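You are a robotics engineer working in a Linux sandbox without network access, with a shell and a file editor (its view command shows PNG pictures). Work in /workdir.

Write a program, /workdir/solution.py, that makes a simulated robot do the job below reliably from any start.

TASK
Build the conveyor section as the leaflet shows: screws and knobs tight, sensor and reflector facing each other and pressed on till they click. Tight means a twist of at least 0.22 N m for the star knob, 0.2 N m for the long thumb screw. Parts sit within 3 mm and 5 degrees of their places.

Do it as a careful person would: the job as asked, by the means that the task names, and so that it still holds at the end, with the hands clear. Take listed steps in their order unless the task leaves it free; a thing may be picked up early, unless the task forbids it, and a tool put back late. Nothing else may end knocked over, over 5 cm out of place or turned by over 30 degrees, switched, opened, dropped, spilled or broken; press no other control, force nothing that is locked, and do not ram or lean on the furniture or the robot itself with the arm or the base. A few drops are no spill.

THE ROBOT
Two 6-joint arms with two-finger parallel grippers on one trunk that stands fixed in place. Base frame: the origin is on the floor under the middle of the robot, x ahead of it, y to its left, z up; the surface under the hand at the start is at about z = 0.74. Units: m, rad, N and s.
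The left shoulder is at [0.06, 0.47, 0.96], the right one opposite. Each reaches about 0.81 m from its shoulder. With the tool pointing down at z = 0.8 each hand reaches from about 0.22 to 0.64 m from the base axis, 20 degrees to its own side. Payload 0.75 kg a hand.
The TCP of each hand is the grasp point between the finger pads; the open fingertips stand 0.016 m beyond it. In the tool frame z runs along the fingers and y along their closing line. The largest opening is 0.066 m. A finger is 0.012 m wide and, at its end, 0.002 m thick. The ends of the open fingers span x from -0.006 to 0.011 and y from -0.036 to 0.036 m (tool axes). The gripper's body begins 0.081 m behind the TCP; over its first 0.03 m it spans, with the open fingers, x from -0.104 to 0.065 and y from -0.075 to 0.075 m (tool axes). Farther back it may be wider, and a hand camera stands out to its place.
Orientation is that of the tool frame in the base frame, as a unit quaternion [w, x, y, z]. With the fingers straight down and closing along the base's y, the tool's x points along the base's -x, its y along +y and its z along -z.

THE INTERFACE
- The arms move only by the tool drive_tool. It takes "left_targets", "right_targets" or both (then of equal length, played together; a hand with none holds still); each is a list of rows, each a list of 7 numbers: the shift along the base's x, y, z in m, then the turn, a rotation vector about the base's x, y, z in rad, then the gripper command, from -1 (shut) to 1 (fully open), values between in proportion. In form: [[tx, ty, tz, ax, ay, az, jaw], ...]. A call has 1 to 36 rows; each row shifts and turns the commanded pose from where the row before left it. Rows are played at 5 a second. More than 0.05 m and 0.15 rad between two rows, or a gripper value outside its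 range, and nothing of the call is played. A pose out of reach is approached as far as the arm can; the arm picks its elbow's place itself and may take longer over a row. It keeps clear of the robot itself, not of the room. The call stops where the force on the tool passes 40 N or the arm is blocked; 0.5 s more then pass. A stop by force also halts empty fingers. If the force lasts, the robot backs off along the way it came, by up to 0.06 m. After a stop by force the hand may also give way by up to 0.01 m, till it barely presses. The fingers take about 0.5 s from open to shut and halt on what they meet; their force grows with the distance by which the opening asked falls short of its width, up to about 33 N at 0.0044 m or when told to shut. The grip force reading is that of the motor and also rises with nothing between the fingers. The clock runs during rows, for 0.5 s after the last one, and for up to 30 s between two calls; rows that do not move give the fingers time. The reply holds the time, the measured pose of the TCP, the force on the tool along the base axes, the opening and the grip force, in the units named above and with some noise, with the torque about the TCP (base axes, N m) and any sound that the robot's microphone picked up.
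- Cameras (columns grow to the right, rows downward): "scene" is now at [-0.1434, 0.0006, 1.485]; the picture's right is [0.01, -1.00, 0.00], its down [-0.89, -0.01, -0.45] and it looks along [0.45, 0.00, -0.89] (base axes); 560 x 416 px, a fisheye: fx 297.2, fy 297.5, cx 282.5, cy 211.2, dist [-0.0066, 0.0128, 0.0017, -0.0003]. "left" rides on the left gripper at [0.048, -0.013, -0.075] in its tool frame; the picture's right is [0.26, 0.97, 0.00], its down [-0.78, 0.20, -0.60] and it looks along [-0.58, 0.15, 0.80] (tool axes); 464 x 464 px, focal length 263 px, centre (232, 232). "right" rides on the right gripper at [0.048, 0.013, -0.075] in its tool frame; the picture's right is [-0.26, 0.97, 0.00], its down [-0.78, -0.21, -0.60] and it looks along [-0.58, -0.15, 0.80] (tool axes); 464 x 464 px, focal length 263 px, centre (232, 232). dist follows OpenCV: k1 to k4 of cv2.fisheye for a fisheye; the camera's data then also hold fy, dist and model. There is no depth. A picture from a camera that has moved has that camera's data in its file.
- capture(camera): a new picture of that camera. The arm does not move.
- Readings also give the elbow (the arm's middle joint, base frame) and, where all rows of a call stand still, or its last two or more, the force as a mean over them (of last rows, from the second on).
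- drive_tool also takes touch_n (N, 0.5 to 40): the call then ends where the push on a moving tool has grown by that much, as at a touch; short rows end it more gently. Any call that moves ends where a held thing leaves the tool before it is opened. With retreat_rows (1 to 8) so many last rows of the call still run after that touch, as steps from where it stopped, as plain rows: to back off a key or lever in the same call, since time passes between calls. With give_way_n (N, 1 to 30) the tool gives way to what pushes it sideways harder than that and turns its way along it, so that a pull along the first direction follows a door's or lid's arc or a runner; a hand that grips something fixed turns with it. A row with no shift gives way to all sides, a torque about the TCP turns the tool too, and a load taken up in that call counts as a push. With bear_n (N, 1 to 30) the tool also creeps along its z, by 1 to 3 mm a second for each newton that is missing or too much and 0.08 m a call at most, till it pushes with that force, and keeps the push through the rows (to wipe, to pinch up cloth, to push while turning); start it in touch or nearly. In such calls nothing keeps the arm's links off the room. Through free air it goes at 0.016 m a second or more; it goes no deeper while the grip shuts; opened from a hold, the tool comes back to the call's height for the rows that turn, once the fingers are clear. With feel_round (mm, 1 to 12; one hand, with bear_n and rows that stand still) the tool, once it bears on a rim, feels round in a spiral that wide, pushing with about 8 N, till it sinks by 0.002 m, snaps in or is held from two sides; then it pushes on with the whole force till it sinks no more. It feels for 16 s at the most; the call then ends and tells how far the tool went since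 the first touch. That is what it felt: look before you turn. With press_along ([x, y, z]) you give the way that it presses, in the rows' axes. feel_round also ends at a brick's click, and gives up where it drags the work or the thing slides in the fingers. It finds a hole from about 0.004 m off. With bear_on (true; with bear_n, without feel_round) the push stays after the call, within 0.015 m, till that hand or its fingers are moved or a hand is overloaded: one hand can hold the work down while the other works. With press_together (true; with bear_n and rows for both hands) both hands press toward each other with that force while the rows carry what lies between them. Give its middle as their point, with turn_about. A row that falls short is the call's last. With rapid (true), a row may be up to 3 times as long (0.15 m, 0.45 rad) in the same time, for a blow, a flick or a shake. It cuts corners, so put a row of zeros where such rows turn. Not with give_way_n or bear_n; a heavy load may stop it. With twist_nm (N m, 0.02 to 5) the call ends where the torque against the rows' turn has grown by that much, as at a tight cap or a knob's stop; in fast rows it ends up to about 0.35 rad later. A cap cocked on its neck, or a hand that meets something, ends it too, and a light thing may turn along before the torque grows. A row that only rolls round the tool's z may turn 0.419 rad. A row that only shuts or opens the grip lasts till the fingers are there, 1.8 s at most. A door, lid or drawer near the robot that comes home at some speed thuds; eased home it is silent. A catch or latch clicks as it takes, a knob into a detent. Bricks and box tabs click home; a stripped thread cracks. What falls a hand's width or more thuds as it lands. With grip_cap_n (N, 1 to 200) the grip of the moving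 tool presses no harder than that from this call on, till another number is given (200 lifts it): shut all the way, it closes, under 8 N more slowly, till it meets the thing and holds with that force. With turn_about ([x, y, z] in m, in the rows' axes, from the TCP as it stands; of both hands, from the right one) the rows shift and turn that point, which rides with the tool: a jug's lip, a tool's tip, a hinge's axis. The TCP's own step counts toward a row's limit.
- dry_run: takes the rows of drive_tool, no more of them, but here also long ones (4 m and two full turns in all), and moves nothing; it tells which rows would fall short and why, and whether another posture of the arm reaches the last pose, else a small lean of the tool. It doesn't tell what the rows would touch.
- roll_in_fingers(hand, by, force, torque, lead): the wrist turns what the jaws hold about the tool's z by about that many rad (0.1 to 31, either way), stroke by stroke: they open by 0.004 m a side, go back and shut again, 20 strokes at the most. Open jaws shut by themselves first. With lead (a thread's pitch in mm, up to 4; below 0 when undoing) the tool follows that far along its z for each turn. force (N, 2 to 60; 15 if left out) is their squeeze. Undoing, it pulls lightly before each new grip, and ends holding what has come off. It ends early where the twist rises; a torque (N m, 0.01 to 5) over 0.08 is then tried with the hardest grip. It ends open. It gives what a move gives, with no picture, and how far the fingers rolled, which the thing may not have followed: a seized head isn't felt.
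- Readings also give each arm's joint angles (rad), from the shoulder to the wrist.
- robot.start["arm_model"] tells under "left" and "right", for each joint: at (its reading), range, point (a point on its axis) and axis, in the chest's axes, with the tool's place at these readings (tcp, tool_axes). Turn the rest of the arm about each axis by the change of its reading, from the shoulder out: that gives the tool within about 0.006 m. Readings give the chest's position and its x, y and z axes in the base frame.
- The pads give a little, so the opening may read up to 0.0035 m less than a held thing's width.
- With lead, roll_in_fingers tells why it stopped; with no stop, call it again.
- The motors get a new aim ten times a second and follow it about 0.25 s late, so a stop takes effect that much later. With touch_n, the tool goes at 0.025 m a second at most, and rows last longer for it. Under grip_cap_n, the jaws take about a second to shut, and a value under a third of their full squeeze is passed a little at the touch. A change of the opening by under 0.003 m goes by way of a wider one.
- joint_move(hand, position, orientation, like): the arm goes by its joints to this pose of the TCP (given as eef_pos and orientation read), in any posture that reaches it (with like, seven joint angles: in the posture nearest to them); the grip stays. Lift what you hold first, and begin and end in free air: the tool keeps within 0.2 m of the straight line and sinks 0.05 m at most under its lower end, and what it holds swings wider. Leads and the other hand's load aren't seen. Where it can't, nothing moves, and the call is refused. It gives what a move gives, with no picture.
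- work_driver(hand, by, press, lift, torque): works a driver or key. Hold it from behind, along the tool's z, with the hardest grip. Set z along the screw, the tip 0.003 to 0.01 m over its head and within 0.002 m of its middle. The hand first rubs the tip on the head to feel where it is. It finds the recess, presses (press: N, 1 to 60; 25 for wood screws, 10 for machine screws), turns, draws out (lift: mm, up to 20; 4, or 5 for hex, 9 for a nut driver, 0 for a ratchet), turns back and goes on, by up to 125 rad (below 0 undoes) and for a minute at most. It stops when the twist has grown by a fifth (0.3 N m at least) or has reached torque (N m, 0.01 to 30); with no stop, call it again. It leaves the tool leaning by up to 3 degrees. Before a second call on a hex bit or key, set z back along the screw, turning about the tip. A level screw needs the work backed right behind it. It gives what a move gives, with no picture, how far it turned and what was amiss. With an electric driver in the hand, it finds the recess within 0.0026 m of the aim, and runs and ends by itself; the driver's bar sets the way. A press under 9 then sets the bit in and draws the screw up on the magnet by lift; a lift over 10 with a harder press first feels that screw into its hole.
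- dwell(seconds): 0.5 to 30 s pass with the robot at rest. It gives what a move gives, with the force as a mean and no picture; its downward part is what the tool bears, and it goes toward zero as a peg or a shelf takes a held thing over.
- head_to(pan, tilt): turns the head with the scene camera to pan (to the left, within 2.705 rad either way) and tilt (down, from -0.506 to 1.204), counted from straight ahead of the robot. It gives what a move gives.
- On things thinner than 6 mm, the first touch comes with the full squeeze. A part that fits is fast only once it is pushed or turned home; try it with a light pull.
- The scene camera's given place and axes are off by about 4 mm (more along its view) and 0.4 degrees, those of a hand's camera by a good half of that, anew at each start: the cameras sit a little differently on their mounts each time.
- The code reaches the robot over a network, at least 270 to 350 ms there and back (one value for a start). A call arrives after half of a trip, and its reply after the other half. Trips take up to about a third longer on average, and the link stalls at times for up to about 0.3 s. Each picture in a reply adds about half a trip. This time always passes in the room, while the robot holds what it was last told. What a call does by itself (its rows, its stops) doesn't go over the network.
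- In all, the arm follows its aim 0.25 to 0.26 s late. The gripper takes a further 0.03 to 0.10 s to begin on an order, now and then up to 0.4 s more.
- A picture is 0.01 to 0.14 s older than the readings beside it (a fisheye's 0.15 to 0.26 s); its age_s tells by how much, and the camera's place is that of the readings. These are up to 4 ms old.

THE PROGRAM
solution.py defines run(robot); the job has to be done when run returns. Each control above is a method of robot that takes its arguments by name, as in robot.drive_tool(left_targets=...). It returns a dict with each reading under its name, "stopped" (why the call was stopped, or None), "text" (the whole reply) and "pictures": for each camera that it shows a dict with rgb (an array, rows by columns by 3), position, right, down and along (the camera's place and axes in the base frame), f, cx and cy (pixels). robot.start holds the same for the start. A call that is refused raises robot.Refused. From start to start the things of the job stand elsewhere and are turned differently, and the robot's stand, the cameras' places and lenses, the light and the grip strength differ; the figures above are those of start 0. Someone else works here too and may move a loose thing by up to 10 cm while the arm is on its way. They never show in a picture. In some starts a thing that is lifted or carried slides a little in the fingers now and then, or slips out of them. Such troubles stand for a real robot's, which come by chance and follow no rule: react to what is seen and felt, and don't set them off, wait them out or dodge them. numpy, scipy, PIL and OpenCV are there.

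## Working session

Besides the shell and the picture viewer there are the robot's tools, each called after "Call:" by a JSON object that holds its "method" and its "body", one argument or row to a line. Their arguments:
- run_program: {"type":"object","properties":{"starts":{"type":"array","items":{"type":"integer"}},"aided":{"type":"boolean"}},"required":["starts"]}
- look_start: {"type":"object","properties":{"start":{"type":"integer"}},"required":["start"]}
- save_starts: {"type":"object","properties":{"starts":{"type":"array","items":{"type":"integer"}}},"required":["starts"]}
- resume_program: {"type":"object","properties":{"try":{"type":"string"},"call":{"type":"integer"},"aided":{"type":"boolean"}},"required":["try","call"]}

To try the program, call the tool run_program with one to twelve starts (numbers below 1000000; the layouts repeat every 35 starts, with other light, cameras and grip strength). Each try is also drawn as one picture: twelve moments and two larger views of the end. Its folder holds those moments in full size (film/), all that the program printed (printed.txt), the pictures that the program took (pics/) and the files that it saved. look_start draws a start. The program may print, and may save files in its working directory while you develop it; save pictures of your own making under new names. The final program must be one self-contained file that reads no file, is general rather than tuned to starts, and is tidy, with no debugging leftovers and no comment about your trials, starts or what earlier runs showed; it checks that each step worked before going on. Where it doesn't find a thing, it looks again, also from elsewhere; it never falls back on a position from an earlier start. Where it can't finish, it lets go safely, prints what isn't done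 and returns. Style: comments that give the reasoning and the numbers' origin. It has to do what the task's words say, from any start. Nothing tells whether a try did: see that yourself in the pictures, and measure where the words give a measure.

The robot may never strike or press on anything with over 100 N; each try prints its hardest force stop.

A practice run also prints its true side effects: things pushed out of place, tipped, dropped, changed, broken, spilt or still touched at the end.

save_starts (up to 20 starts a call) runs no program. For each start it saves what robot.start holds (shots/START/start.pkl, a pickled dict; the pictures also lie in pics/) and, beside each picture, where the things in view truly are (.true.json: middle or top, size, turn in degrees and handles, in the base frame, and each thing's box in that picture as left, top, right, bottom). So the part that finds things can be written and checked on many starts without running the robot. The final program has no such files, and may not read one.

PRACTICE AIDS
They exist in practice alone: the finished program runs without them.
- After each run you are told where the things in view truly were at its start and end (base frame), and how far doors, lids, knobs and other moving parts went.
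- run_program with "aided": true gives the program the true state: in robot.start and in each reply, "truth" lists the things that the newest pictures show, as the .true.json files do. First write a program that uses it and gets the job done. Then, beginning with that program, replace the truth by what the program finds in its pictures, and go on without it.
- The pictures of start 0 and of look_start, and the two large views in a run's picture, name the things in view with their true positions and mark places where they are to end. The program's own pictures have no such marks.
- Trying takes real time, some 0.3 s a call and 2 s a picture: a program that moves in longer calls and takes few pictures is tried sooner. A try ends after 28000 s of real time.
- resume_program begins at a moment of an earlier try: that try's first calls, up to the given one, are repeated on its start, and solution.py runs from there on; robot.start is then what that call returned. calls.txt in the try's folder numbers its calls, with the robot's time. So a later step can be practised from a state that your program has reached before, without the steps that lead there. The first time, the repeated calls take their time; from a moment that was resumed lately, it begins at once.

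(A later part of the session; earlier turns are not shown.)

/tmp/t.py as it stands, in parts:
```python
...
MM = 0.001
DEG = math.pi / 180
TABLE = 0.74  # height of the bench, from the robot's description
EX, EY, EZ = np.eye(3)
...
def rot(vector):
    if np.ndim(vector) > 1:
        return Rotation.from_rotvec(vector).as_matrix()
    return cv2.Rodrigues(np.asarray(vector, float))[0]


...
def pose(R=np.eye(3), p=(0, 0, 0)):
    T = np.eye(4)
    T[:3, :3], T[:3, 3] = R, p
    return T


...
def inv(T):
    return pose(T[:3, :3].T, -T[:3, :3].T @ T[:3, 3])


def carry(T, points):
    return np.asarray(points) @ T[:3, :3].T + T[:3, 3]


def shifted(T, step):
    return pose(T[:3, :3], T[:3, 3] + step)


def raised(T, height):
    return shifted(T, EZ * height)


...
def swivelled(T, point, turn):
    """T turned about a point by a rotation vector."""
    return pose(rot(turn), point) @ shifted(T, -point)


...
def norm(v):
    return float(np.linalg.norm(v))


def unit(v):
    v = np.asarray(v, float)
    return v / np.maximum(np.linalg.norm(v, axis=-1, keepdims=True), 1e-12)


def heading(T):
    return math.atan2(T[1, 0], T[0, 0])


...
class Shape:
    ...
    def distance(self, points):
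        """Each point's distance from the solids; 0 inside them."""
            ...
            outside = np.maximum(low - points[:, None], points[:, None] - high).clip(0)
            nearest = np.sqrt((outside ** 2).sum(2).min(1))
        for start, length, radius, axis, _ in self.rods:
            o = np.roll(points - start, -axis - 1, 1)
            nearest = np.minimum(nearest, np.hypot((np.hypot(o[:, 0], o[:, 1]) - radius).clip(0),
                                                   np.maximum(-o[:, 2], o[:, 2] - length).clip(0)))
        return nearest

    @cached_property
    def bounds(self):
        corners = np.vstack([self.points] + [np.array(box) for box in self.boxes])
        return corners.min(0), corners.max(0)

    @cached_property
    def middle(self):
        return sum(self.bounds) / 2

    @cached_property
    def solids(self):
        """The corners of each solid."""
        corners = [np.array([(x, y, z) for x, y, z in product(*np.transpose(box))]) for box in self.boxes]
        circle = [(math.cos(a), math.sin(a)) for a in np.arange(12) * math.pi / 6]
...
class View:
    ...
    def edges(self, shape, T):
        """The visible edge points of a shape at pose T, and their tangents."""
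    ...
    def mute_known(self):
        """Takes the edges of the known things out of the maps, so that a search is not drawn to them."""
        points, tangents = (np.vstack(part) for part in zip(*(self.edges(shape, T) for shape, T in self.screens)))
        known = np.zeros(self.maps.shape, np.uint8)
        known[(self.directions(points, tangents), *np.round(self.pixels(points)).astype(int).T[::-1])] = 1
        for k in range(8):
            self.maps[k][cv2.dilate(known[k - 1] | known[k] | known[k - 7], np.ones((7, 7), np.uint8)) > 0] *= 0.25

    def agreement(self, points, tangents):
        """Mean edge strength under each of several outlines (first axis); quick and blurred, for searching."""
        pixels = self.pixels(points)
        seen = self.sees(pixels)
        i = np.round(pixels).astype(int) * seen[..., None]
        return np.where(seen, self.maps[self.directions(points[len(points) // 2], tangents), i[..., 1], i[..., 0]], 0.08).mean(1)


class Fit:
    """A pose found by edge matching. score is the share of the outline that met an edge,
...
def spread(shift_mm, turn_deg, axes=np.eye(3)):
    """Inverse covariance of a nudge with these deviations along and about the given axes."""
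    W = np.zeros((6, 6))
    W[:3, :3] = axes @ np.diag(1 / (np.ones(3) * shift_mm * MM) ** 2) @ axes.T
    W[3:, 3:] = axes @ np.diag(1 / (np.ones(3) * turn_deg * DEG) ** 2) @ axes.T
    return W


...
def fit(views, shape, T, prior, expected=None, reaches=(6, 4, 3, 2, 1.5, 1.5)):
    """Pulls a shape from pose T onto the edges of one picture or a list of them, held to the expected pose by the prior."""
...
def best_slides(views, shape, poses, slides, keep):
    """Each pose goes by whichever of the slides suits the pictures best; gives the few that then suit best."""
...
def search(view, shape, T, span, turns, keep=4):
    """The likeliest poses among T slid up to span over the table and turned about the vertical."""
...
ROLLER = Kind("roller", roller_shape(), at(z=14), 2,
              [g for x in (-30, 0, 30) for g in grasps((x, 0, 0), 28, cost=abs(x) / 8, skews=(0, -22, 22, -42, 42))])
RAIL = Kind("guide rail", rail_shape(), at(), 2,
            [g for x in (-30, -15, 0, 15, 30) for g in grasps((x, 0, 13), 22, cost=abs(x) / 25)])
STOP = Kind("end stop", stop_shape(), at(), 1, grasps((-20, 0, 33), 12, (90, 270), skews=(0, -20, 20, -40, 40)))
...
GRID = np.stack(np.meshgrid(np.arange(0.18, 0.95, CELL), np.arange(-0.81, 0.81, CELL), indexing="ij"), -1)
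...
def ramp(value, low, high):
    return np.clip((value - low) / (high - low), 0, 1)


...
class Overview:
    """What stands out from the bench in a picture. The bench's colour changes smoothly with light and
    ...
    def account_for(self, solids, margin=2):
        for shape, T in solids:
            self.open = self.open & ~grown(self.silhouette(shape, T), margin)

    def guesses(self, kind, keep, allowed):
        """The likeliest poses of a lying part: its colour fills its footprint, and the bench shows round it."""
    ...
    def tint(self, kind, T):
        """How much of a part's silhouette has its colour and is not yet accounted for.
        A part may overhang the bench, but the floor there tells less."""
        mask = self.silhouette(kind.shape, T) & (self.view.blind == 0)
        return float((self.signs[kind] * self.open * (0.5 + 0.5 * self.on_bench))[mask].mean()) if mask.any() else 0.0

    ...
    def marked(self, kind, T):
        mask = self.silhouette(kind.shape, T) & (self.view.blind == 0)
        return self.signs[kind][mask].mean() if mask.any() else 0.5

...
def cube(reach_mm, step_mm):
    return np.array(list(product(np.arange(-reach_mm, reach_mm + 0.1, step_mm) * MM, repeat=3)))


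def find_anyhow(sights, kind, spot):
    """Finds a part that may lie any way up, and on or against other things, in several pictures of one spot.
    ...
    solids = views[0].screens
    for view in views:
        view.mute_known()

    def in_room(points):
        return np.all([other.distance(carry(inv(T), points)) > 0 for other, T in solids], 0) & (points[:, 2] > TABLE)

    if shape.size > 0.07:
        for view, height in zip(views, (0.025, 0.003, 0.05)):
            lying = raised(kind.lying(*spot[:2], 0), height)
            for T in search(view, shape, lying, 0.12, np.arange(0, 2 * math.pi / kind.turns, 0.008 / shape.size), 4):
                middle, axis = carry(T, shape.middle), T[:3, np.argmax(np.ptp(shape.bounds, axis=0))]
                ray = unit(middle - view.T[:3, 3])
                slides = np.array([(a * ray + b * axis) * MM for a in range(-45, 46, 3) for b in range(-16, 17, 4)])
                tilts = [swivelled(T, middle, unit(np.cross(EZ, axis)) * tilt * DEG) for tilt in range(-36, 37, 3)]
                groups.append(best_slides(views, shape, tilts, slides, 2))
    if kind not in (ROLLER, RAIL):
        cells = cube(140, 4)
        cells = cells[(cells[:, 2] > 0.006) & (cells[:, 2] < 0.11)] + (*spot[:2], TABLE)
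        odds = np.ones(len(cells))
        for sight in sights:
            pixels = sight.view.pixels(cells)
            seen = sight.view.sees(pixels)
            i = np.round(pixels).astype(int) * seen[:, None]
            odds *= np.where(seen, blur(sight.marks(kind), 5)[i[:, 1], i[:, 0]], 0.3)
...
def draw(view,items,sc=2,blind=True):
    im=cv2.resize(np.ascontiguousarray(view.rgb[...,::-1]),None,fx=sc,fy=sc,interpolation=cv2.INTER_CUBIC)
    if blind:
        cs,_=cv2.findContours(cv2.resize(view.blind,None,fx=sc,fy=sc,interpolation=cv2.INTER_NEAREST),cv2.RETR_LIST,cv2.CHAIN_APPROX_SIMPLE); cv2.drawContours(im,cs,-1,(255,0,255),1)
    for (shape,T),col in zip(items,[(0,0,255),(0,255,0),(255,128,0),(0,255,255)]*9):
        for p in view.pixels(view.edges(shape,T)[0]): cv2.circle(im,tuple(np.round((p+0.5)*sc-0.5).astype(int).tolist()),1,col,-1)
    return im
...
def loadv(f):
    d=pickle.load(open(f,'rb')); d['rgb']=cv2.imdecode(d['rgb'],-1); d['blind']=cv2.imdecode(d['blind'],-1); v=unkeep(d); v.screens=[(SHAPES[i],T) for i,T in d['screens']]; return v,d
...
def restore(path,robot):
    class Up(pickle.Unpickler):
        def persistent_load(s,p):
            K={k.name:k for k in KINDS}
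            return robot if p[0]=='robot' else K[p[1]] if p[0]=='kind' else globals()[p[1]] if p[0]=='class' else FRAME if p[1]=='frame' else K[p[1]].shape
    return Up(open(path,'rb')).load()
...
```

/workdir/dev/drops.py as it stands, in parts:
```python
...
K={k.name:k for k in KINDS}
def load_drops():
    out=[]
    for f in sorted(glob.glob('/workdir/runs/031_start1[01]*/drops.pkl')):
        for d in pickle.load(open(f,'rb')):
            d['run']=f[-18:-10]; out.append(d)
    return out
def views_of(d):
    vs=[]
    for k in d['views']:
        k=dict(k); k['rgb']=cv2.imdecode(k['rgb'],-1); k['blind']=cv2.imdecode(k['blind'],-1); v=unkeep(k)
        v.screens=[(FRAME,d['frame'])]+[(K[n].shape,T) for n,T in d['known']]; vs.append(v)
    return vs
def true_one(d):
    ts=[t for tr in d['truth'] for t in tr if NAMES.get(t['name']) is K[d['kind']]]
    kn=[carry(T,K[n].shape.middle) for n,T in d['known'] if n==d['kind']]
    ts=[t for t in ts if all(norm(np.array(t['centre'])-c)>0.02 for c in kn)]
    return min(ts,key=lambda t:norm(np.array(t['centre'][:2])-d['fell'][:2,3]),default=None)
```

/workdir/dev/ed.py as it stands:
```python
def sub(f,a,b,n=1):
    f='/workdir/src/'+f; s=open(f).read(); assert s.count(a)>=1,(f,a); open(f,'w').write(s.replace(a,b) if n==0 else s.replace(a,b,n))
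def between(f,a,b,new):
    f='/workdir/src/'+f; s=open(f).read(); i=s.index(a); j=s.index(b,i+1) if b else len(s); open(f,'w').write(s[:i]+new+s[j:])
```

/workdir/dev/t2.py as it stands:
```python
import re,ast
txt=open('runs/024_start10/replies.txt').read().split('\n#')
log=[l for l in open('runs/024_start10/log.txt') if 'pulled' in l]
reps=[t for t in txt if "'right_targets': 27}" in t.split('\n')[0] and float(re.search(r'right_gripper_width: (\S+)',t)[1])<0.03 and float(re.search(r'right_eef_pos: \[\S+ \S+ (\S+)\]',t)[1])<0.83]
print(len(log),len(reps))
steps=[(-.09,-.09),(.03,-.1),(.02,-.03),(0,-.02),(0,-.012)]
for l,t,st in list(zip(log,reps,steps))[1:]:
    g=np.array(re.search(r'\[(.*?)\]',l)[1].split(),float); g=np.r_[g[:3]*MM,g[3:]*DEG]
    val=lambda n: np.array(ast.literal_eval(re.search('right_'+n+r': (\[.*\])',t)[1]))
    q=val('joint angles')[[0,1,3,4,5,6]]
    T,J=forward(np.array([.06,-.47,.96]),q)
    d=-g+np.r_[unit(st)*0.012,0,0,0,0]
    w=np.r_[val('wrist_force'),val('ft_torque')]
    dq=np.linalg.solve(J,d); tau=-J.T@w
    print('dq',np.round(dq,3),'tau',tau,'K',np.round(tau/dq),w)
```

View /workdir/dev/m.png

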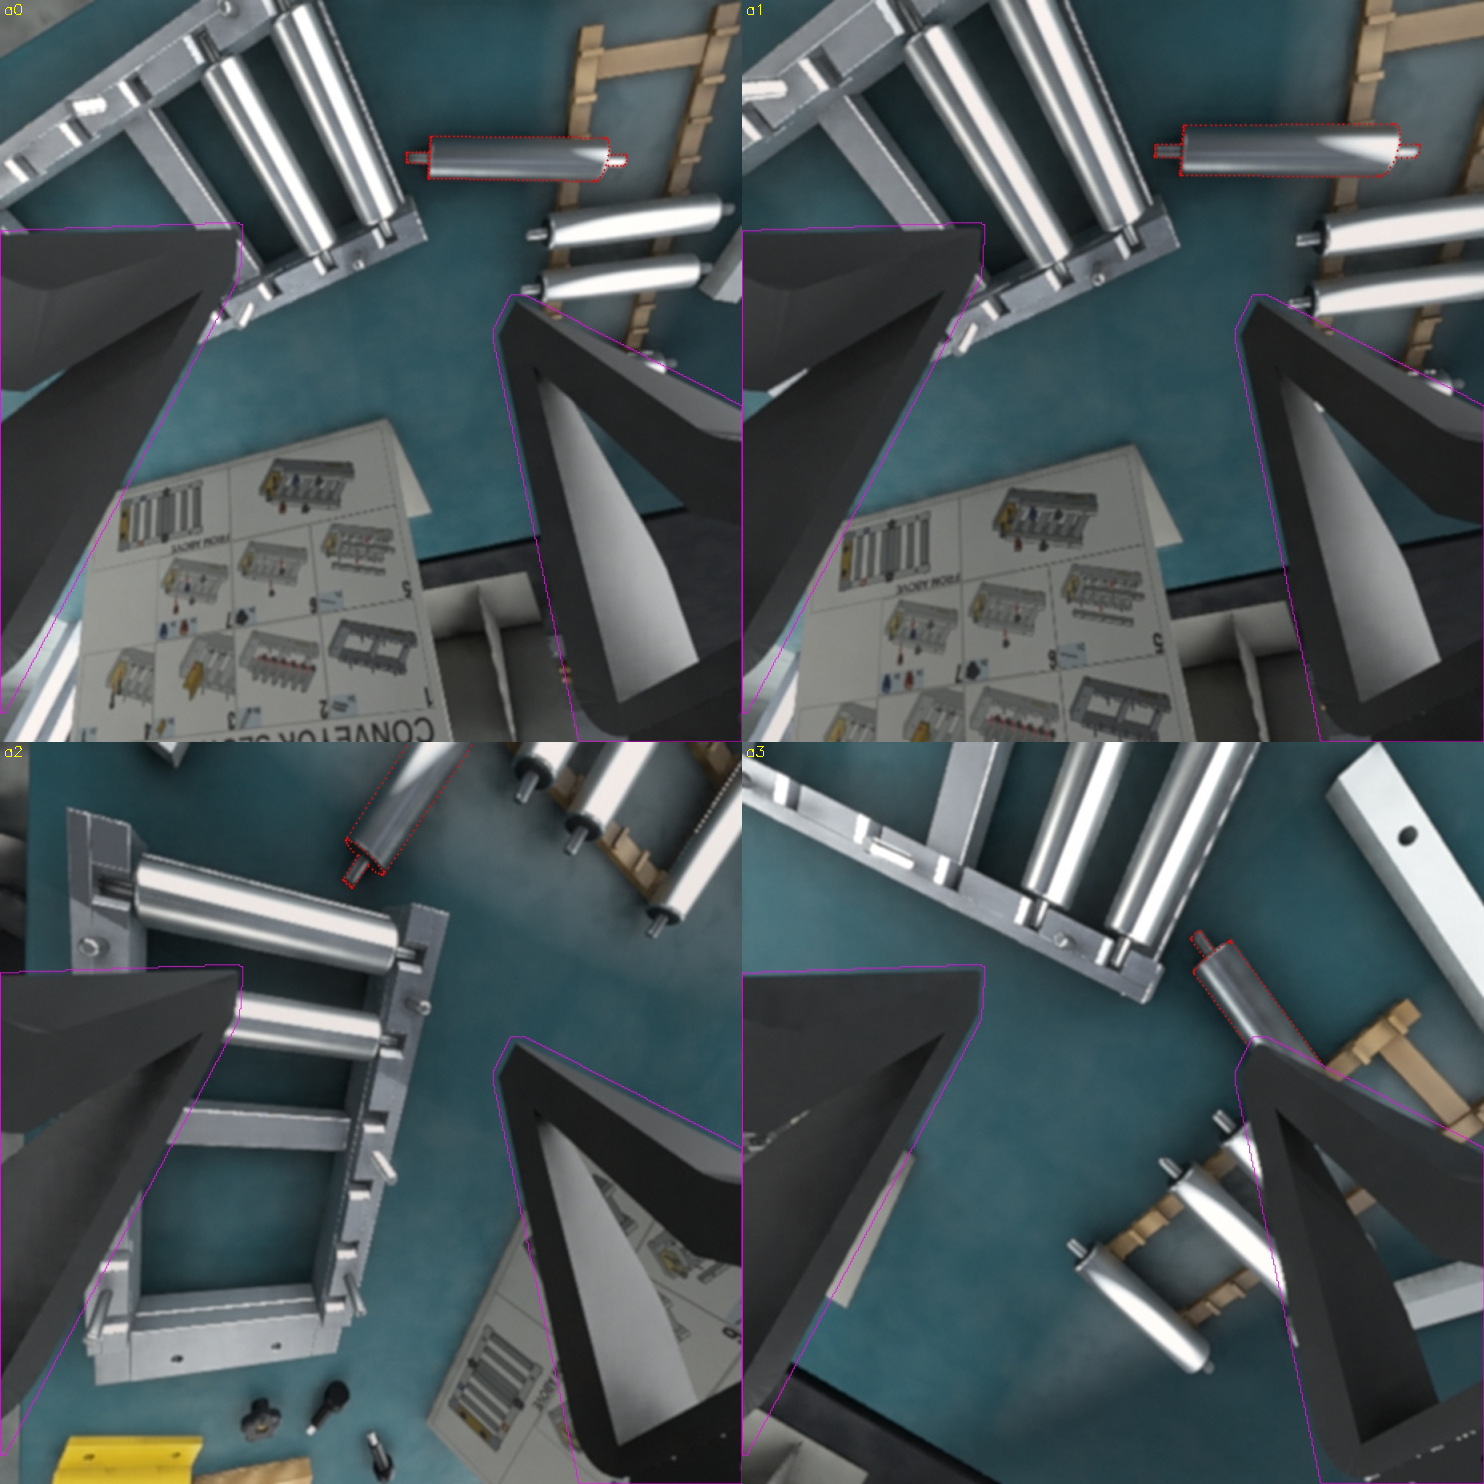

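```bash
cd /workdir && ls dev; grep -l "hunt" runs/*/log.txt | tr '\n' ' '; grep -h " hunt " runs/03[0-8]*/log.txt | wc -l; grep " hunt " runs/03[0-8]*/log.txt | cut -c1-120
```

```text
all.sh
b1.py
b2.py
b3.py
b4.py
base.py
c1.pkl
c1.py
c2.py
c3.py
c4.py
c5.py
c6.pkl
c6.py
collect.py
crop.py
d1.py
d2.py
dbg.py
drops.py
e1.py
e2.py
e3.py
e4.py
e5.py
e6.py
ed.py
eyes.pkl
f1.py
f2.pkl
f2.py
f3.pkl
f3.py
f4.py
f5.py
f6.py
f7.py
f8.py
fixa.pkl
fixb.pkl
g1.py
g2.py
g3.py
h1.py
inject.py
kin.py
kin0.py
lint.py
m.png
modes.py
mon.sh
mont.py
norollers.py
o1.py
o2.py
o3.py
off.py
p1.py
plot.py
rep.py
resume.py
rp.py
s1.py
s10.py
s11.py
s2.py
s3.py
s4.py
s5.py
s6.py
s7.py
s8.py
s9.py
summ.py
summ2.py
t1.py
t2.py
t3.py
t4.py
t5.py
t6.py
t7.py
t9.py
vis0.py
x1.py
x2.py
x3.py
x4.py
x5.py
xl.py
y1.py
runs/032_start1024/log.txt runs/032_start1026/log.txt runs/033_start1031/log.txt runs/033_start1033/log.txt runs/033_start1036/log.txt runs/033_start1039/log.txt runs/038_start1045/log.txt runs/038_start1046/log.txt runs/038_start1049/log.txt runs/038_start1051/log.txt runs/038_start1053/log.txt runs/038_start1057/log.txt 42
runs/032_start1024/log.txt: 885.4 p143 hunt thumb screw right score 0.35 n 108 [0. 0. 0. 0. 0. 0.]
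runs/032_start1024/log.txt:1143.6 p186 hunt thumb screw right score 0.23 n 42 [0. 0. 0. 0. 0. 0.]
runs/032_start1024/log.txt:1189.4 p190 hunt thumb screw right score 0.19 n 78 [0. 0. 0. 0. 0. 0.]
runs/032_start1024/log.txt:1242.2 p194 hunt thumb screw left score 0.35 n 110 [0. 0. 0. 0. 0. 0.]
runs/032_start1024/log.txt:1482.2 p237 hunt thumb screw right score 0.39 n 265 [0. 0. 0. 0. 0. 0.]
runs/032_start1024/log.txt:1753.2 p285 hunt thumb screw right score 0.42 n 92 [0. 0. 0. 0. 0. 0.]
runs/032_start1026/log.txt: 902.8 p154 hunt thumb screw right score 0.32 n 48 [0. 0. 0. 0. 0. 0.]
runs/032_start1026/log.txt:1143.7 p197 hunt thumb screw left score 0.62 n 301 [0. 0. 0. 0. 0. 0.]
runs/032_start1026/log.txt:1371.9 p238 hunt thumb screw right score 0.28 n 430 [0. 0. 0. 0. 0. 0.]
runs/032_start1026/log.txt:1604.4 p281 hunt thumb screw left score 0.19 n 375 [0. 0. 0. 0. 0. 0.]
runs/032_start1026/log.txt:1649.7 p285 hunt thumb screw left score 0.20 n 303 [0. 0. 0. 0. 0. 0.]
runs/032_start1026/log.txt:1693.2 p289 hunt thumb screw left score 0.25 n 410 [0. 0. 0. 0. 0. 0.]
runs/032_start1026/log.txt:1927.2 p332 hunt thumb screw left score 0.56 n 12 [0. 0. 0. 0. 0. 0.]
runs/032_start1026/log.txt:2168.9 p379 hunt thumb screw left score 0.36 n 100 [0. 0. 0. 0. 0. 0.]
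runs/032_start1026/log.txt:2214.0 p383 hunt thumb screw left score 0.32 n 112 [0. 0. 0. 0. 0. 0.]
runs/032_start1026/log.txt:2258.2 p387 hunt thumb screw left score 0.49 n 28 [0. 0. 0. 0. 0. 0.]
runs/032_start1026/log.txt:2494.8 p434 hunt thumb screw left score 0.19 n 246 [0. 0. 0. 0. 0. 0.]
runs/032_start1026/log.txt:2541.0 p438 hunt thumb screw left score 0.32 n 120 [0. 0. 0. 0. 0. 0.]
runs/032_start1026/log.txt:2584.6 p442 hunt thumb screw left score 0.22 n 410 [0. 0. 0. 0. 0. 0.]
runs/032_start1026/log.txt:2805.0 p485 hunt thumb screw left score 0.20 n 455 [0. 0. 0. 0. 0. 0.]
runs/032_start1026/log.txt:2850.8 p489 hunt thumb screw left score 0.26 n 94 [0. 0. 0. 0. 0. 0.]
runs/032_start1026/log.txt:2894.3 p493 hunt thumb screw left score 0.23 n 360 [0. 0. 0. 0. 0. 0.]
runs/032_start1026/log.txt:3122.3 p536 hunt thumb screw left score 0.23 n 392 [0. 0. 0. 0. 0. 0.]
runs/032_start1026/log.txt:3168.6 p540 hunt thumb screw left score 0.28 n 104 [0. 0. 0. 0. 0. 0.]
runs/032_start1026/log.txt:3212.4 p544 hunt thumb screw left score 0.27 n 36 [0. 0. 0. 0. 0. 0.]
runs/033_start1031/log.txt: 927.8 p170 hunt thumb screw right score 0.57 n 414 [0. 0. 0. 0. 0. 0.]
runs/033_start1033/log.txt: 330.2 p38 hunt guide rail left score 0.83 n 707 [0. 0. 0. 0. 0. 0.]
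runs/033_start1036/log.txt:1141.9 p167 hunt thumb screw right score 0.48 n 377 [0. 0. 0. 0. 0. 0.]
runs/033_start1039/log.txt: 595.3 p85 hunt roller left score 0.52 n 468 [0. 0. 0. 0. 0. 0.]
runs/038_start1045/log.txt:1209.2 p148 hunt guide rail left score 0.64 n 613 [0. 0. 0. 0. 0. 0.]
runs/038_start1046/log.txt: 240.3 p25 hunt guide rail left score 0.60 n 712 [0. 0. 0. 0. 0. 0.]
runs/038_start1046/log.txt: 300.9 p31 hunt star knob left score 0.55 n 468 [0. 0. 0. 0. 0. 0.]
runs/038_start1049/log.txt:1532.8 p189 hunt guide rail left score 0.79 n 694 [0. 0. 0. 0. 0. 0.]
runs/038_start1051/log.txt: 448.6 p56 hunt roller left score 0.34 n 210 [0. 0. 0. 0. 0. 0.]
runs/038_start1053/log.txt:1437.0 p164 hunt guide rail left score 0.36 n 642 [0. 0. 0. 0. 0. 0.]
runs/038_start1053/log.txt:1689.6 p207 hunt guide rail left score 0.13 n 762 [0. 0. 0. 0. 0. 0.]
runs/038_start1053/log.txt:1737.9 p211 hunt guide rail left score 0.02 n 245 [0. 0. 0. 0. 0. 0.]
runs/038_start1053/log.txt:1782.2 p215 hunt guide rail left score 0.12 n 703 [0. 0. 0. 0. 0. 0.]
runs/038_start1057/log.txt:1333.8 p150 hunt guide rail left score 0.78 n 726 [0. 0. 0. 0. 0. 0.]
runs/038_start1057/log.txt:1438.2 p160 hunt guide rail left score 0.53 n 664 [0. 0. 0. 0. 0. 0.]
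runs/038_start1057/log.txt:1727.4 p207 hunt guide rail left score 0.52 n 725 [0. 0. 0. 0. 0. 0.]
runs/038_start1057/log.txt:1999.1 p253 hunt guide rail left score 0.51 n 660 [0. 0. 0. 0. 0. 0.]
```

```bash
cd /workdir && cat dev/h1.py | head -60; ls runs | sed -n 1,200p | tr '\n' ' ' | cut -c1-3000; head -30 dev/drops.py
```

```text
import sys
D=load_drops(); idx=[int(a) for a in sys.argv[1:]]
os.makedirs('/tmp/h',exist_ok=True)
for i in idx:
    d=D[i]; k=K[d['kind']]; vs=views_of(d); t0=time.time()
    S=[Overview(v,d['top']) for v in vs]
    for s in S: s.account_for(s.view.screens)
    spot=carry(d['fell'],k.shape.middle)
    f=find_anyhow(S,k,spot); c=carry(f.T,k.shape.middle)
    ts=[np.array(t['centre']) for tr in d['truth'] for t in tr if NAMES.get(t['name']) is k]
    e=min((norm(c-t) for t in ts),default=9)
    print(i,k.name,'score %.2f /keen %.2f err %.0f'%(f.score,f.score/d['keen'],e/MM),'t %.0f'%(time.time()-t0),flush=True)
    ims=[]
    for v in vs[:2]:
        im=draw(v,[(k.shape,f.T)],1,False); p=v.pixels(c).astype(int).clip(70,394); ims.append(im[p[1]-70:p[1]+70,p[0]-70:p[0]+70].copy())
    cv2.putText(ims[0],'%d'%i,(2,12),0,.45,(0,255,255)); cv2.imwrite('/tmp/h/%02d.png'%i,np.hstack(ims))
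002_start1 004_start0 005_start0 006_start0 007_start0 007_start1 007_start3 007_start7 008_start0 008_start16 008_start3 009_start10 009_start5 010_start0 010_start12 010_start3 011_start0 012_start0 013_start0 014_start0 015_start0 016_start0 017_start0 018_start0 019_start0 020_start0 021_start0 022_start0 023_start36 023_start37 023_start42 023_start43 023_start44 023_start55 023_start57 023_start59 023_start62 023_start66 024_start10 024_start5 025_start10 025_start2 025_start5 025_start8 026_start10 026_start9 027_start3 027_start4 027_start9 028_start0 028_start1 028_start13 028_start15 028_start2 028_start6 028_start9 029_start15 030_start37 030_start38 030_start39 030_start42 030_start43 030_start45 030_start47 030_start55 031_start106 031_start107 031_start108 031_start109 031_start110 031_start111 031_start70 031_start74 031_start78 031_start80 031_start90 031_start99 032_start1016 032_start1017 032_start1018 032_start1020 032_start1021 032_start1022 032_start1024 032_start1026 032_start1027 032_start1028 032_start1029 032_start1030 033_start1031 033_start1032 033_start1033 033_start1034 033_start1036 033_start1037 033_start1038 033_start1039 033_start1040 033_start1041 033_start1042 033_start1043 034_start1033 035_start1033 036_start1039 037_start1039 038_start1044 038_start1045 038_start1046 038_start1047 038_start1048 038_start1049 038_start1050 038_start1051 038_start1052 038_start1053 038_start1057 038_start1058 
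import glob
K={k.name:k for k in KINDS}
def load_drops():
    out=[]
    for f in sorted(glob.glob('/workdir/runs/031_start1[01]*/drops.pkl')):
        for d in pickle.load(open(f,'rb')):
            d['run']=f[-18:-10]; out.append(d)
    return out
def views_of(d):
    vs=[]
    for k in d['views']:
        k=dict(k); k['rgb']=cv2.imdecode(k['rgb'],-1); k['blind']=cv2.imdecode(k['blind'],-1); v=unkeep(k)
        v.screens=[(FRAME,d['frame'])]+[(K[n].shape,T) for n,T in d['known']]; vs.append(v)
    return vs
def true_one(d):
    ts=[t for tr in d['truth'] for t in tr if NAMES.get(t['name']) is K[d['kind']]]
    kn=[carry(T,K[n].shape.middle) for n,T in d['known'] if n==d['kind']]
    ts=[t for t in ts if all(norm(np.array(t['centre'])-c)>0.02 for c in kn)]
    return min(ts,key=lambda t:norm(np.array(t['centre'][:2])-d['fell'][:2,3]),default=None)
```

```bash
cd /workdir && cat > /tmp/h2.py <<'EOF'
import sys
D=load_drops()
cases=[]
for i,d in enumerate(D):
    k=K[d['kind']]
    if k in (ROLLER,RAIL,STOP):
        t=true_one(d)
        cases.append((str(i),k,lambda d=d:views_of(d),d['top'],carry(d['fell'],k.shape.middle),d['keen'],None if t is None else np.array(t['centre'])))
class R: pass
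job=restore('runs/038_start1051/ck163.pkl',R())
v=loadv('runs/038_start1051/v/053.pkl')[0]
fell=restore('runs/038_start1051/ck189.pkl',R()).lost_at[ROLLER]
cases.append(('1051',ROLLER,lambda:[loadv('runs/038_start1051/v/%03d.pkl'%k)[0] for k in (53,54,55)],job.top,fell,job.arms[0].keenness,np.array([.4368,.2945,.7595])))
for name,k,vs,top,spot,keen,t in cases[int(sys.argv[1])::2]:
    t0=time.time()
    S=[Overview(v,top) for v in vs()]
    for s in S: s.account_for(s.view.screens)
    f=find_anyhow(S,k,spot); c=carry(f.T,k.shape.middle)
    print(name,k.name,'score %.2f /keen %.2f err %.0f'%(f.score,f.score/keen,999 if t is None else norm(c-t)/MM),'t %.0f'%(time.time()-t0),'from spot %.0f'%(999 if t is None else norm((t-spot)[:2])/MM),flush=True)
EOF
cat src/p*.py dev/dbg.py dev/drops.py /tmp/h2.py > /tmp/t.py; (python3 /tmp/t.py 0 > /tmp/o0.txt & python3 /tmp/t.py 1 > /tmp/o1.txt; wait); sort -n /tmp/o0.txt /tmp/o1.txt
```

```text
Still running in the background as job /tmp/bash_jobs.1000/1549df6f4618 (pid 14599).
```

```bash
cat /tmp/o0.txt /tmp/o1.txt | sort -n
```

```text
3 end stop score 0.29 /keen 0.48 err 999 t 101 from spot 999
6 roller score 0.35 /keen 0.61 err 999 t 45 from spot 999
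7 roller score 0.45 /keen 0.78 err 999 t 39 from spot 999
8 roller score 0.48 /keen 0.83 err 999 t 43 from spot 999
9 roller score 0.55 /keen 0.94 err 999 t 32 from spot 999
10 guide rail score 0.47 /keen 0.81 err 999 t 54 from spot 999
12 end stop score 0.40 /keen 0.66 err 7 t 100 from spot 118
17 roller score 0.72 /keen 1.08 err 1 t 34 from spot 99
18 roller score 0.70 /keen 1.05 err 106 t 46 from spot 68
19 guide rail score 0.82 /keen 1.24 err 1 t 50 from spot 33
20 guide rail score 0.82 /keen 1.23 err 0 t 66 from spot 6
25 end stop score 0.61 /keen 0.94 err 4 t 100 from spot 80
28 roller score 0.56 /keen 0.97 err 3 t 55 from spot 104
29 roller score 0.40 /keen 0.69 err 12 t 51 from spot 63
30 roller score 0.51 /keen 0.87 err 2 t 49 from spot 63
31 roller score 0.52 /keen 0.90 err 112 t 50 from spot 15
32 roller score 0.55 /keen 0.96 err 2 t 50 from spot 35
33 guide rail score 0.39 /keen 0.68 err 34 t 61 from spot 76
40 roller score 0.21 /keen 0.30 err 40 t 48 from spot 39
42 roller score 0.70 /keen 1.01 err 2 t 50 from spot 57
```

```bash
kill -- -$(cat /tmp/bash_jobs.1000/1549df6f4618/pid); cd /workdir && cat > /tmp/e2.py <<'EOF'
exec(open('/workdir/dev/ed.py').read())
sub('p2_vision.py','''    @cached_property
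    def count(self):''','''    @cached_property
    def lengthwise(self):
        return np.eye(3)[np.argmax(self.bounds[1] - self.bounds[0])]

    @cached_property
    def count(self):''')
between('p4_overview.py','''        for view, height in zip(views, (0.025''','''    if kind not in (ROLLER, RAIL):''','''        for sight, height in zip(sights, (0.025, 0.003, 0.05)):
            lying = raised(kind.lying(*spot[:2], 0), height)
            starts = search(sight.view, shape, lying, 0.12, np.arange(0, 2 * math.pi / kind.turns, 0.008 / shape.size), 4)
            if kind.turns == 2:  # a dull side has faint edges, but still stands out from the bench
                starts += sight.guesses(kind, 2, np.linalg.norm(GRID - spot[:2], axis=2) < 0.25)
            for T in starts:
                middle, axis = carry(T, shape.middle), T[:3, :3] @ shape.lengthwise
                ray = unit(middle - sight.view.T[:3, 3])
                slides = np.array([(a * ray + b * axis) * MM for a in range(-45, 46, 3) for b in range(-28, 29, 4)])
                tilts = [swivelled(T, middle, unit(np.cross(EZ, axis)) * tilt * DEG) for tilt in range(-36, 37, 3)]
                groups.append(best_slides(views, shape, tilts, slides, 2))
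''')
EOF
python3 /tmp/e2.py
sed -i 's/^for name,k,vs,top,spot,keen,t in cases.*/for name,k,vs,top,spot,keen,t in [c for c in cases if c[0] in sys.argv[1:]]:/' /tmp/h2.py
cat src/p*.py dev/dbg.py dev/drops.py /tmp/h2.py > /tmp/t.py; export OMP_NUM_THREADS=1 OPENBLAS_NUM_THREADS=1; (timeout 250 python3 /tmp/t.py 1051 29 > /tmp/o0.txt 2>&1 & timeout 250 python3 /tmp/t.py 40 33 > /tmp/o1.txt 2>&1; wait); sort -n /tmp/o0.txt /tmp/o1.txt
```

```text
29 roller score 0.39 /keen 0.68 err 12 t 59 from spot 63
33 guide rail score 0.40 /keen 0.68 err 43 t 68 from spot 76
40 roller score 0.67 /keen 0.97 err 2 t 54 from spot 39
1051 roller score 0.34 /keen 0.54 err 150 t 48 from spot 104
```

```bash
cd /workdir && cat > /tmp/x.py <<'EOF'
class R: pass
job=restore('runs/038_start1051/ck163.pkl',R())
spot=restore('runs/038_start1051/ck189.pkl',R()).lost_at[ROLLER]
vs=[loadv('runs/038_start1051/v/%03d.pkl'%k)[0] for k in (53,54,55)]
S=[Overview(v,job.top) for v in vs]
for s in S: s.account_for(s.view.screens)
for v in vs: v.mute_known()
kind=ROLLER; shape=kind.shape
T0=pose(rot(EZ*69.4*DEG)@rot(EY*-6.3*DEG),(.4368,.2945,.7595))
f=fit(vs,shape,T0,spread(5,10),reaches=(2,1.5)); print('true',f.score,f.count,shape.count,[s.marked(kind,f.T) for s in S],[v.agreement(v.edges(shape,f.T)[0][None],v.edges(shape,f.T)[1]) for v in vs])
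for s in S:
    for T in s.guesses(kind,3,np.linalg.norm(GRID-spot[:2],axis=2)<0.25): print(T[:3,3]*1000,heading(T)/DEG,s.tint(kind,T))
    print()
cv2.imwrite('/tmp/a0.png',(np.hstack([s.signs[kind]*(0.4+0.6*s.open) for s in S])*255).astype(np.uint8))
f=find_anyhow(S,kind,spot); print(f.T,f.score,f.count)
cv2.imwrite('/tmp/a1.png',np.hstack([draw(v,[(shape,f.T)],1) for v in vs]))
EOF
cat src/p*.py dev/dbg.py /tmp/x.py > /tmp/t.py; export OMP_NUM_THREADS=1 OPENBLAS_NUM_THREADS=1; python3 /tmp/t.py; python3 -c "
import cv2,numpy as np
cv2.imwrite('/workdir/dev/m.png',np.vstack([cv2.imread('/tmp/a0.png'),cv2.imread('/tmp/a1.png')]))"
```

```text
true 0.45240651286849914 342 161 [np.float32(0.9000398), np.float32(0.7535617), np.float32(0.9912244)] [array([0.46]), array([0.27]), array([0.59])]
[437.96 291.02 760.  ] 64.08692912380856 0.8769262376108697
[449.99 390.04 760.  ] 10.681154853968094 0.8691129474055695
[467.96 351.02 760.  ] 58.74635169682451 0.8748751159480612

[623.96 333.01 760.  ] 74.76808397777666 0.6628737187851448
[596.97 327.03 760.  ] 48.06519684285642 0.6332561320829537
[422.96 258.02 760.  ] 64.08692912380856 0.5279245798396368

[593.96 345.01 760.  ] 74.76808397777666 0.6342650954207992
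[422.96 321.   760.  ] 96.13039368571285 0.6675973027341021
[422.96 261.01 760.  ] 69.42750655079261 0.6521962994099886

[[ 1.   -0.05  0.08  0.37]
 [ 0.05  1.   -0.07  0.16]
 [-0.08  0.07  0.99  0.8 ]
 [ 0.    0.    0.    1.  ]] 0.2972286108754918 212
```

View /workdir/dev/m.png

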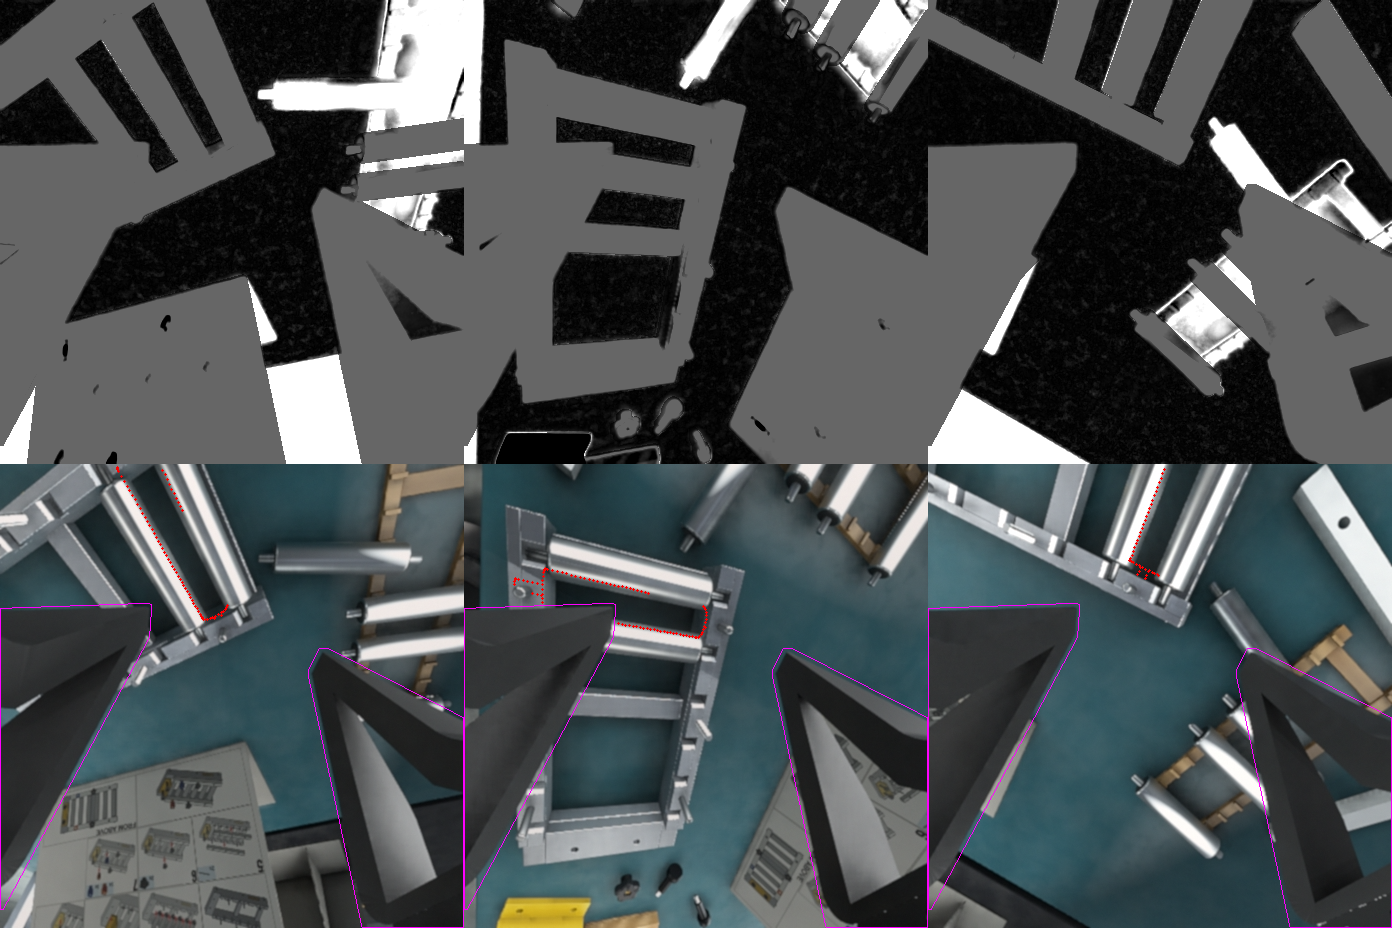

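```bash
cd /workdir && cat > /tmp/e2.py <<'EOF'
exec(open('/workdir/dev/ed.py').read())
sub('p4_overview.py','''                starts += sight.guesses(kind, 2, np.linalg.norm(GRID - spot[:2], axis=2) < 0.25)
''','''                for guess in sight.guesses(kind, 2, np.linalg.norm(GRID - spot[:2], axis=2) < 0.25):
                    starts += search(sight.view, shape, guess, 0.012, np.arange(-10, 11, 2) * DEG, 1)
''')
EOF
python3 /tmp/e2.py; cat >> /tmp/x.py <<'EOF'
print([s.marked(kind,f.T) for s in S])
EOF
cat src/p*.py dev/dbg.py /tmp/x.py > /tmp/t.py; export OMP_NUM_THREADS=1 OPENBLAS_NUM_THREADS=1; time python3 /tmp/t.py | tail -6
```

```text
[[ 0.37 -0.92 -0.15  0.44]
 [ 0.92  0.39 -0.09  0.3 ]
 [ 0.14 -0.1   0.99  0.76]
 [ 0.    0.    0.    1.  ]] 0.3224190545815387 340
[np.float32(0.86835986), np.float32(0.74929994), np.float32(0.99673533)]
real	0m58.664s
user	0m55.114s
sys	0m3.201s
```

```bash
cd /workdir && cat > /tmp/e2.py <<'EOF'
exec(open('/workdir/dev/ed.py').read())
between('p4_overview.py','''    fits = []
    for poses in groups:''',None,'''
    def judged(T):
        found = fit(views, shape, T, spread(5, 10), reaches=(4, 3, 2, 1.5, 1.5))
        inside = carry(found.T, shape.middle + 0.7 * (shape.skin - shape.middle))
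        found.score *= ramp(in_room(inside).mean(), 0.7, 0.95) * ramp(found.count / shape.count, 0.4, 1.4)
        found.score *= 0.5 + 0.5 * np.mean([sight.marked(kind, found.T) for sight in sights])
        return found

    fits = []
    for poses in groups:
        for step in np.array([0.012, 0.008, 0.005]) / shape.size:
            turned = [swivelled(T, carry(T, shape.middle), m * axis * step) for T in poses for axis in np.eye(3) for m in (-1, 1)]
            poses = best_slides(views, shape, poses + turned, cube(4, 2), min(len(poses), 4))
        fits += map(judged, poses)
    for found in sorted(fits, key=lambda f: -f.score)[:4]:  # the long sides fit as well a little further along
        fits += [judged(found.T @ pose(p=shape.lengthwise * slide * MM)) for slide in range(-12, 13, 3)]
    return max(fits, key=lambda f: f.score, default=Fit(None))
''')
EOF
python3 /tmp/e2.py; 
cat src/p*.py dev/dbg.py /tmp/x.py > /tmp/t.py; cat src/p*.py dev/dbg.py dev/drops.py /tmp/h2.py > /tmp/t2.py;  export OMP_NUM_THREADS=1 OPENBLAS_NUM_THREADS=1; (python3 /tmp/t.py | tail -6 & timeout 200 python3 /tmp/t2.py 29 33; wait)
```

```text
[[ 0.37 -0.92 -0.15  0.44]
 [ 0.92  0.39 -0.09  0.3 ]
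 [ 0.14 -0.1   0.99  0.76]
 [ 0.    0.    0.    1.  ]] 0.3224190545815387 340
[np.float32(0.86835986), np.float32(0.74929994), np.float32(0.99673533)]
29 roller score 0.45 /keen 0.78 err 3 t 56 from spot 63
33 guide rail score 0.40 /keen 0.70 err 25 t 63 from spot 76
```

```bash
cd /workdir && cat > /tmp/x2.py <<'EOF'
class R: pass
job=restore('runs/038_start1051/ck163.pkl',R())
vs=[loadv('runs/038_start1051/v/%03d.pkl'%k)[0] for k in (53,54,55)]
kind=ROLLER; shape=kind.shape
for T0 in (pose(rot(EZ*69.4*DEG)@rot(EY*-6.3*DEG),(.4368,.2945,.7595)),pose(rot(EZ*68*DEG)@rot(EY*-8*DEG),(.438,.296,.761))):
  for reaches in ((2,1.5),(4, 3, 2, 1.5, 1.5)):
    f=fit(vs,shape,T0,spread(5,10),reaches=reaches); print(f.score,f.count,f.T[:3,3]*1000,f.T[:3,0]*100)
    inside = carry(f.T, shape.middle + 0.7 * (shape.skin - shape.middle))
    print([( (o.distance(carry(inv(T),inside))>0).mean()) for o,T in vs[0].screens], (inside[:,2]>TABLE).mean())
EOF
cat src/p*.py dev/dbg.py /tmp/x2.py > /tmp/t.py; python3 /tmp/t.py
```

```text
0.45240651286849914 342 [436.86 294.27 759.73] [35.63 92.86 10.38]
[np.float64(1.0), np.float64(1.0), np.float64(1.0), np.float64(1.0), np.float64(1.0), np.float64(1.0), np.float64(1.0), np.float64(1.0), np.float64(1.0), np.float64(1.0), np.float64(1.0), np.float64(1.0), np.float64(1.0), np.float64(1.0), np.float64(1.0), np.float64(1.0), np.float64(1.0)] 1.0
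0.45092316890392736 342 [436.89 294.24 759.86] [35.72 92.82 10.44]
[np.float64(1.0), np.float64(1.0), np.float64(1.0), np.float64(1.0), np.float64(1.0), np.float64(1.0), np.float64(1.0), np.float64(1.0), np.float64(1.0), np.float64(1.0), np.float64(1.0), np.float64(1.0), np.float64(1.0), np.float64(1.0), np.float64(1.0), np.float64(1.0), np.float64(1.0)] 1.0
0.4486174318258672 342 [436.94 294.29 760.25] [35.73 92.74 11.05]
[np.float64(1.0), np.float64(1.0), np.float64(1.0), np.float64(1.0), np.float64(1.0), np.float64(1.0), np.float64(1.0), np.float64(1.0), np.float64(1.0), np.float64(1.0), np.float64(1.0), np.float64(1.0), np.float64(1.0), np.float64(1.0), np.float64(1.0), np.float64(1.0), np.float64(1.0)] 1.0
0.45108466065607744 342 [436.89 294.24 759.92] [35.72 92.81 10.53]
[np.float64(1.0), np.float64(1.0), np.float64(1.0), np.float64(1.0), np.float64(1.0), np.float64(1.0), np.float64(1.0), np.float64(1.0), np.float64(1.0), np.float64(1.0), np.float64(1.0), np.float64(1.0), np.float64(1.0), np.float64(1.0), np.float64(1.0), np.float64(1.0), np.float64(1.0)] 1.0
```

```bash
cd /workdir && cat > /tmp/e2.py <<'EOF'
exec(open('/workdir/dev/ed.py').read())
between('p4_overview.py','''    for found in sorted(fits, key=lambda f: -f.score)[:4]''','''    return max(fits, key=lambda f: f.score, default=Fit(None))''','''    # A fit may have caught a highlight for an edge, or be a little off lengthwise, so the best are jogged.
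    for keep in (3, 1):
        for found in sorted(fits, key=lambda f: -f.score)[:keep]:
            middle = carry(found.T, shape.middle)
            for axis in np.r_[found.T[:3, :3].T, -found.T[:3, :3].T]:
                fits += map(judged, (shifted(found.T, axis * 4 * MM), swivelled(found.T, middle, axis * 0.008 / shape.size)))
''')
EOF
python3 /tmp/e2.py; 
cat src/p*.py dev/dbg.py /tmp/x.py > /tmp/t.py; cat src/p*.py dev/dbg.py dev/drops.py /tmp/h2.py > /tmp/t2.py;  export OMP_NUM_THREADS=1 OPENBLAS_NUM_THREADS=1; (python3 /tmp/t.py | tail -6 & timeout 200 python3 /tmp/t2.py 29; wait)
```

```text
[[ 0.36 -0.92 -0.13  0.44]
 [ 0.93  0.37 -0.06  0.29]
 [ 0.1  -0.1   0.99  0.76]
 [ 0.    0.    0.    1.  ]] 0.4265055058179006 339
[np.float32(0.90014803), np.float32(0.74903023), np.float32(0.9912428)]
29 roller score 0.46 /keen 0.79 err 2 t 58 from spot 63
```

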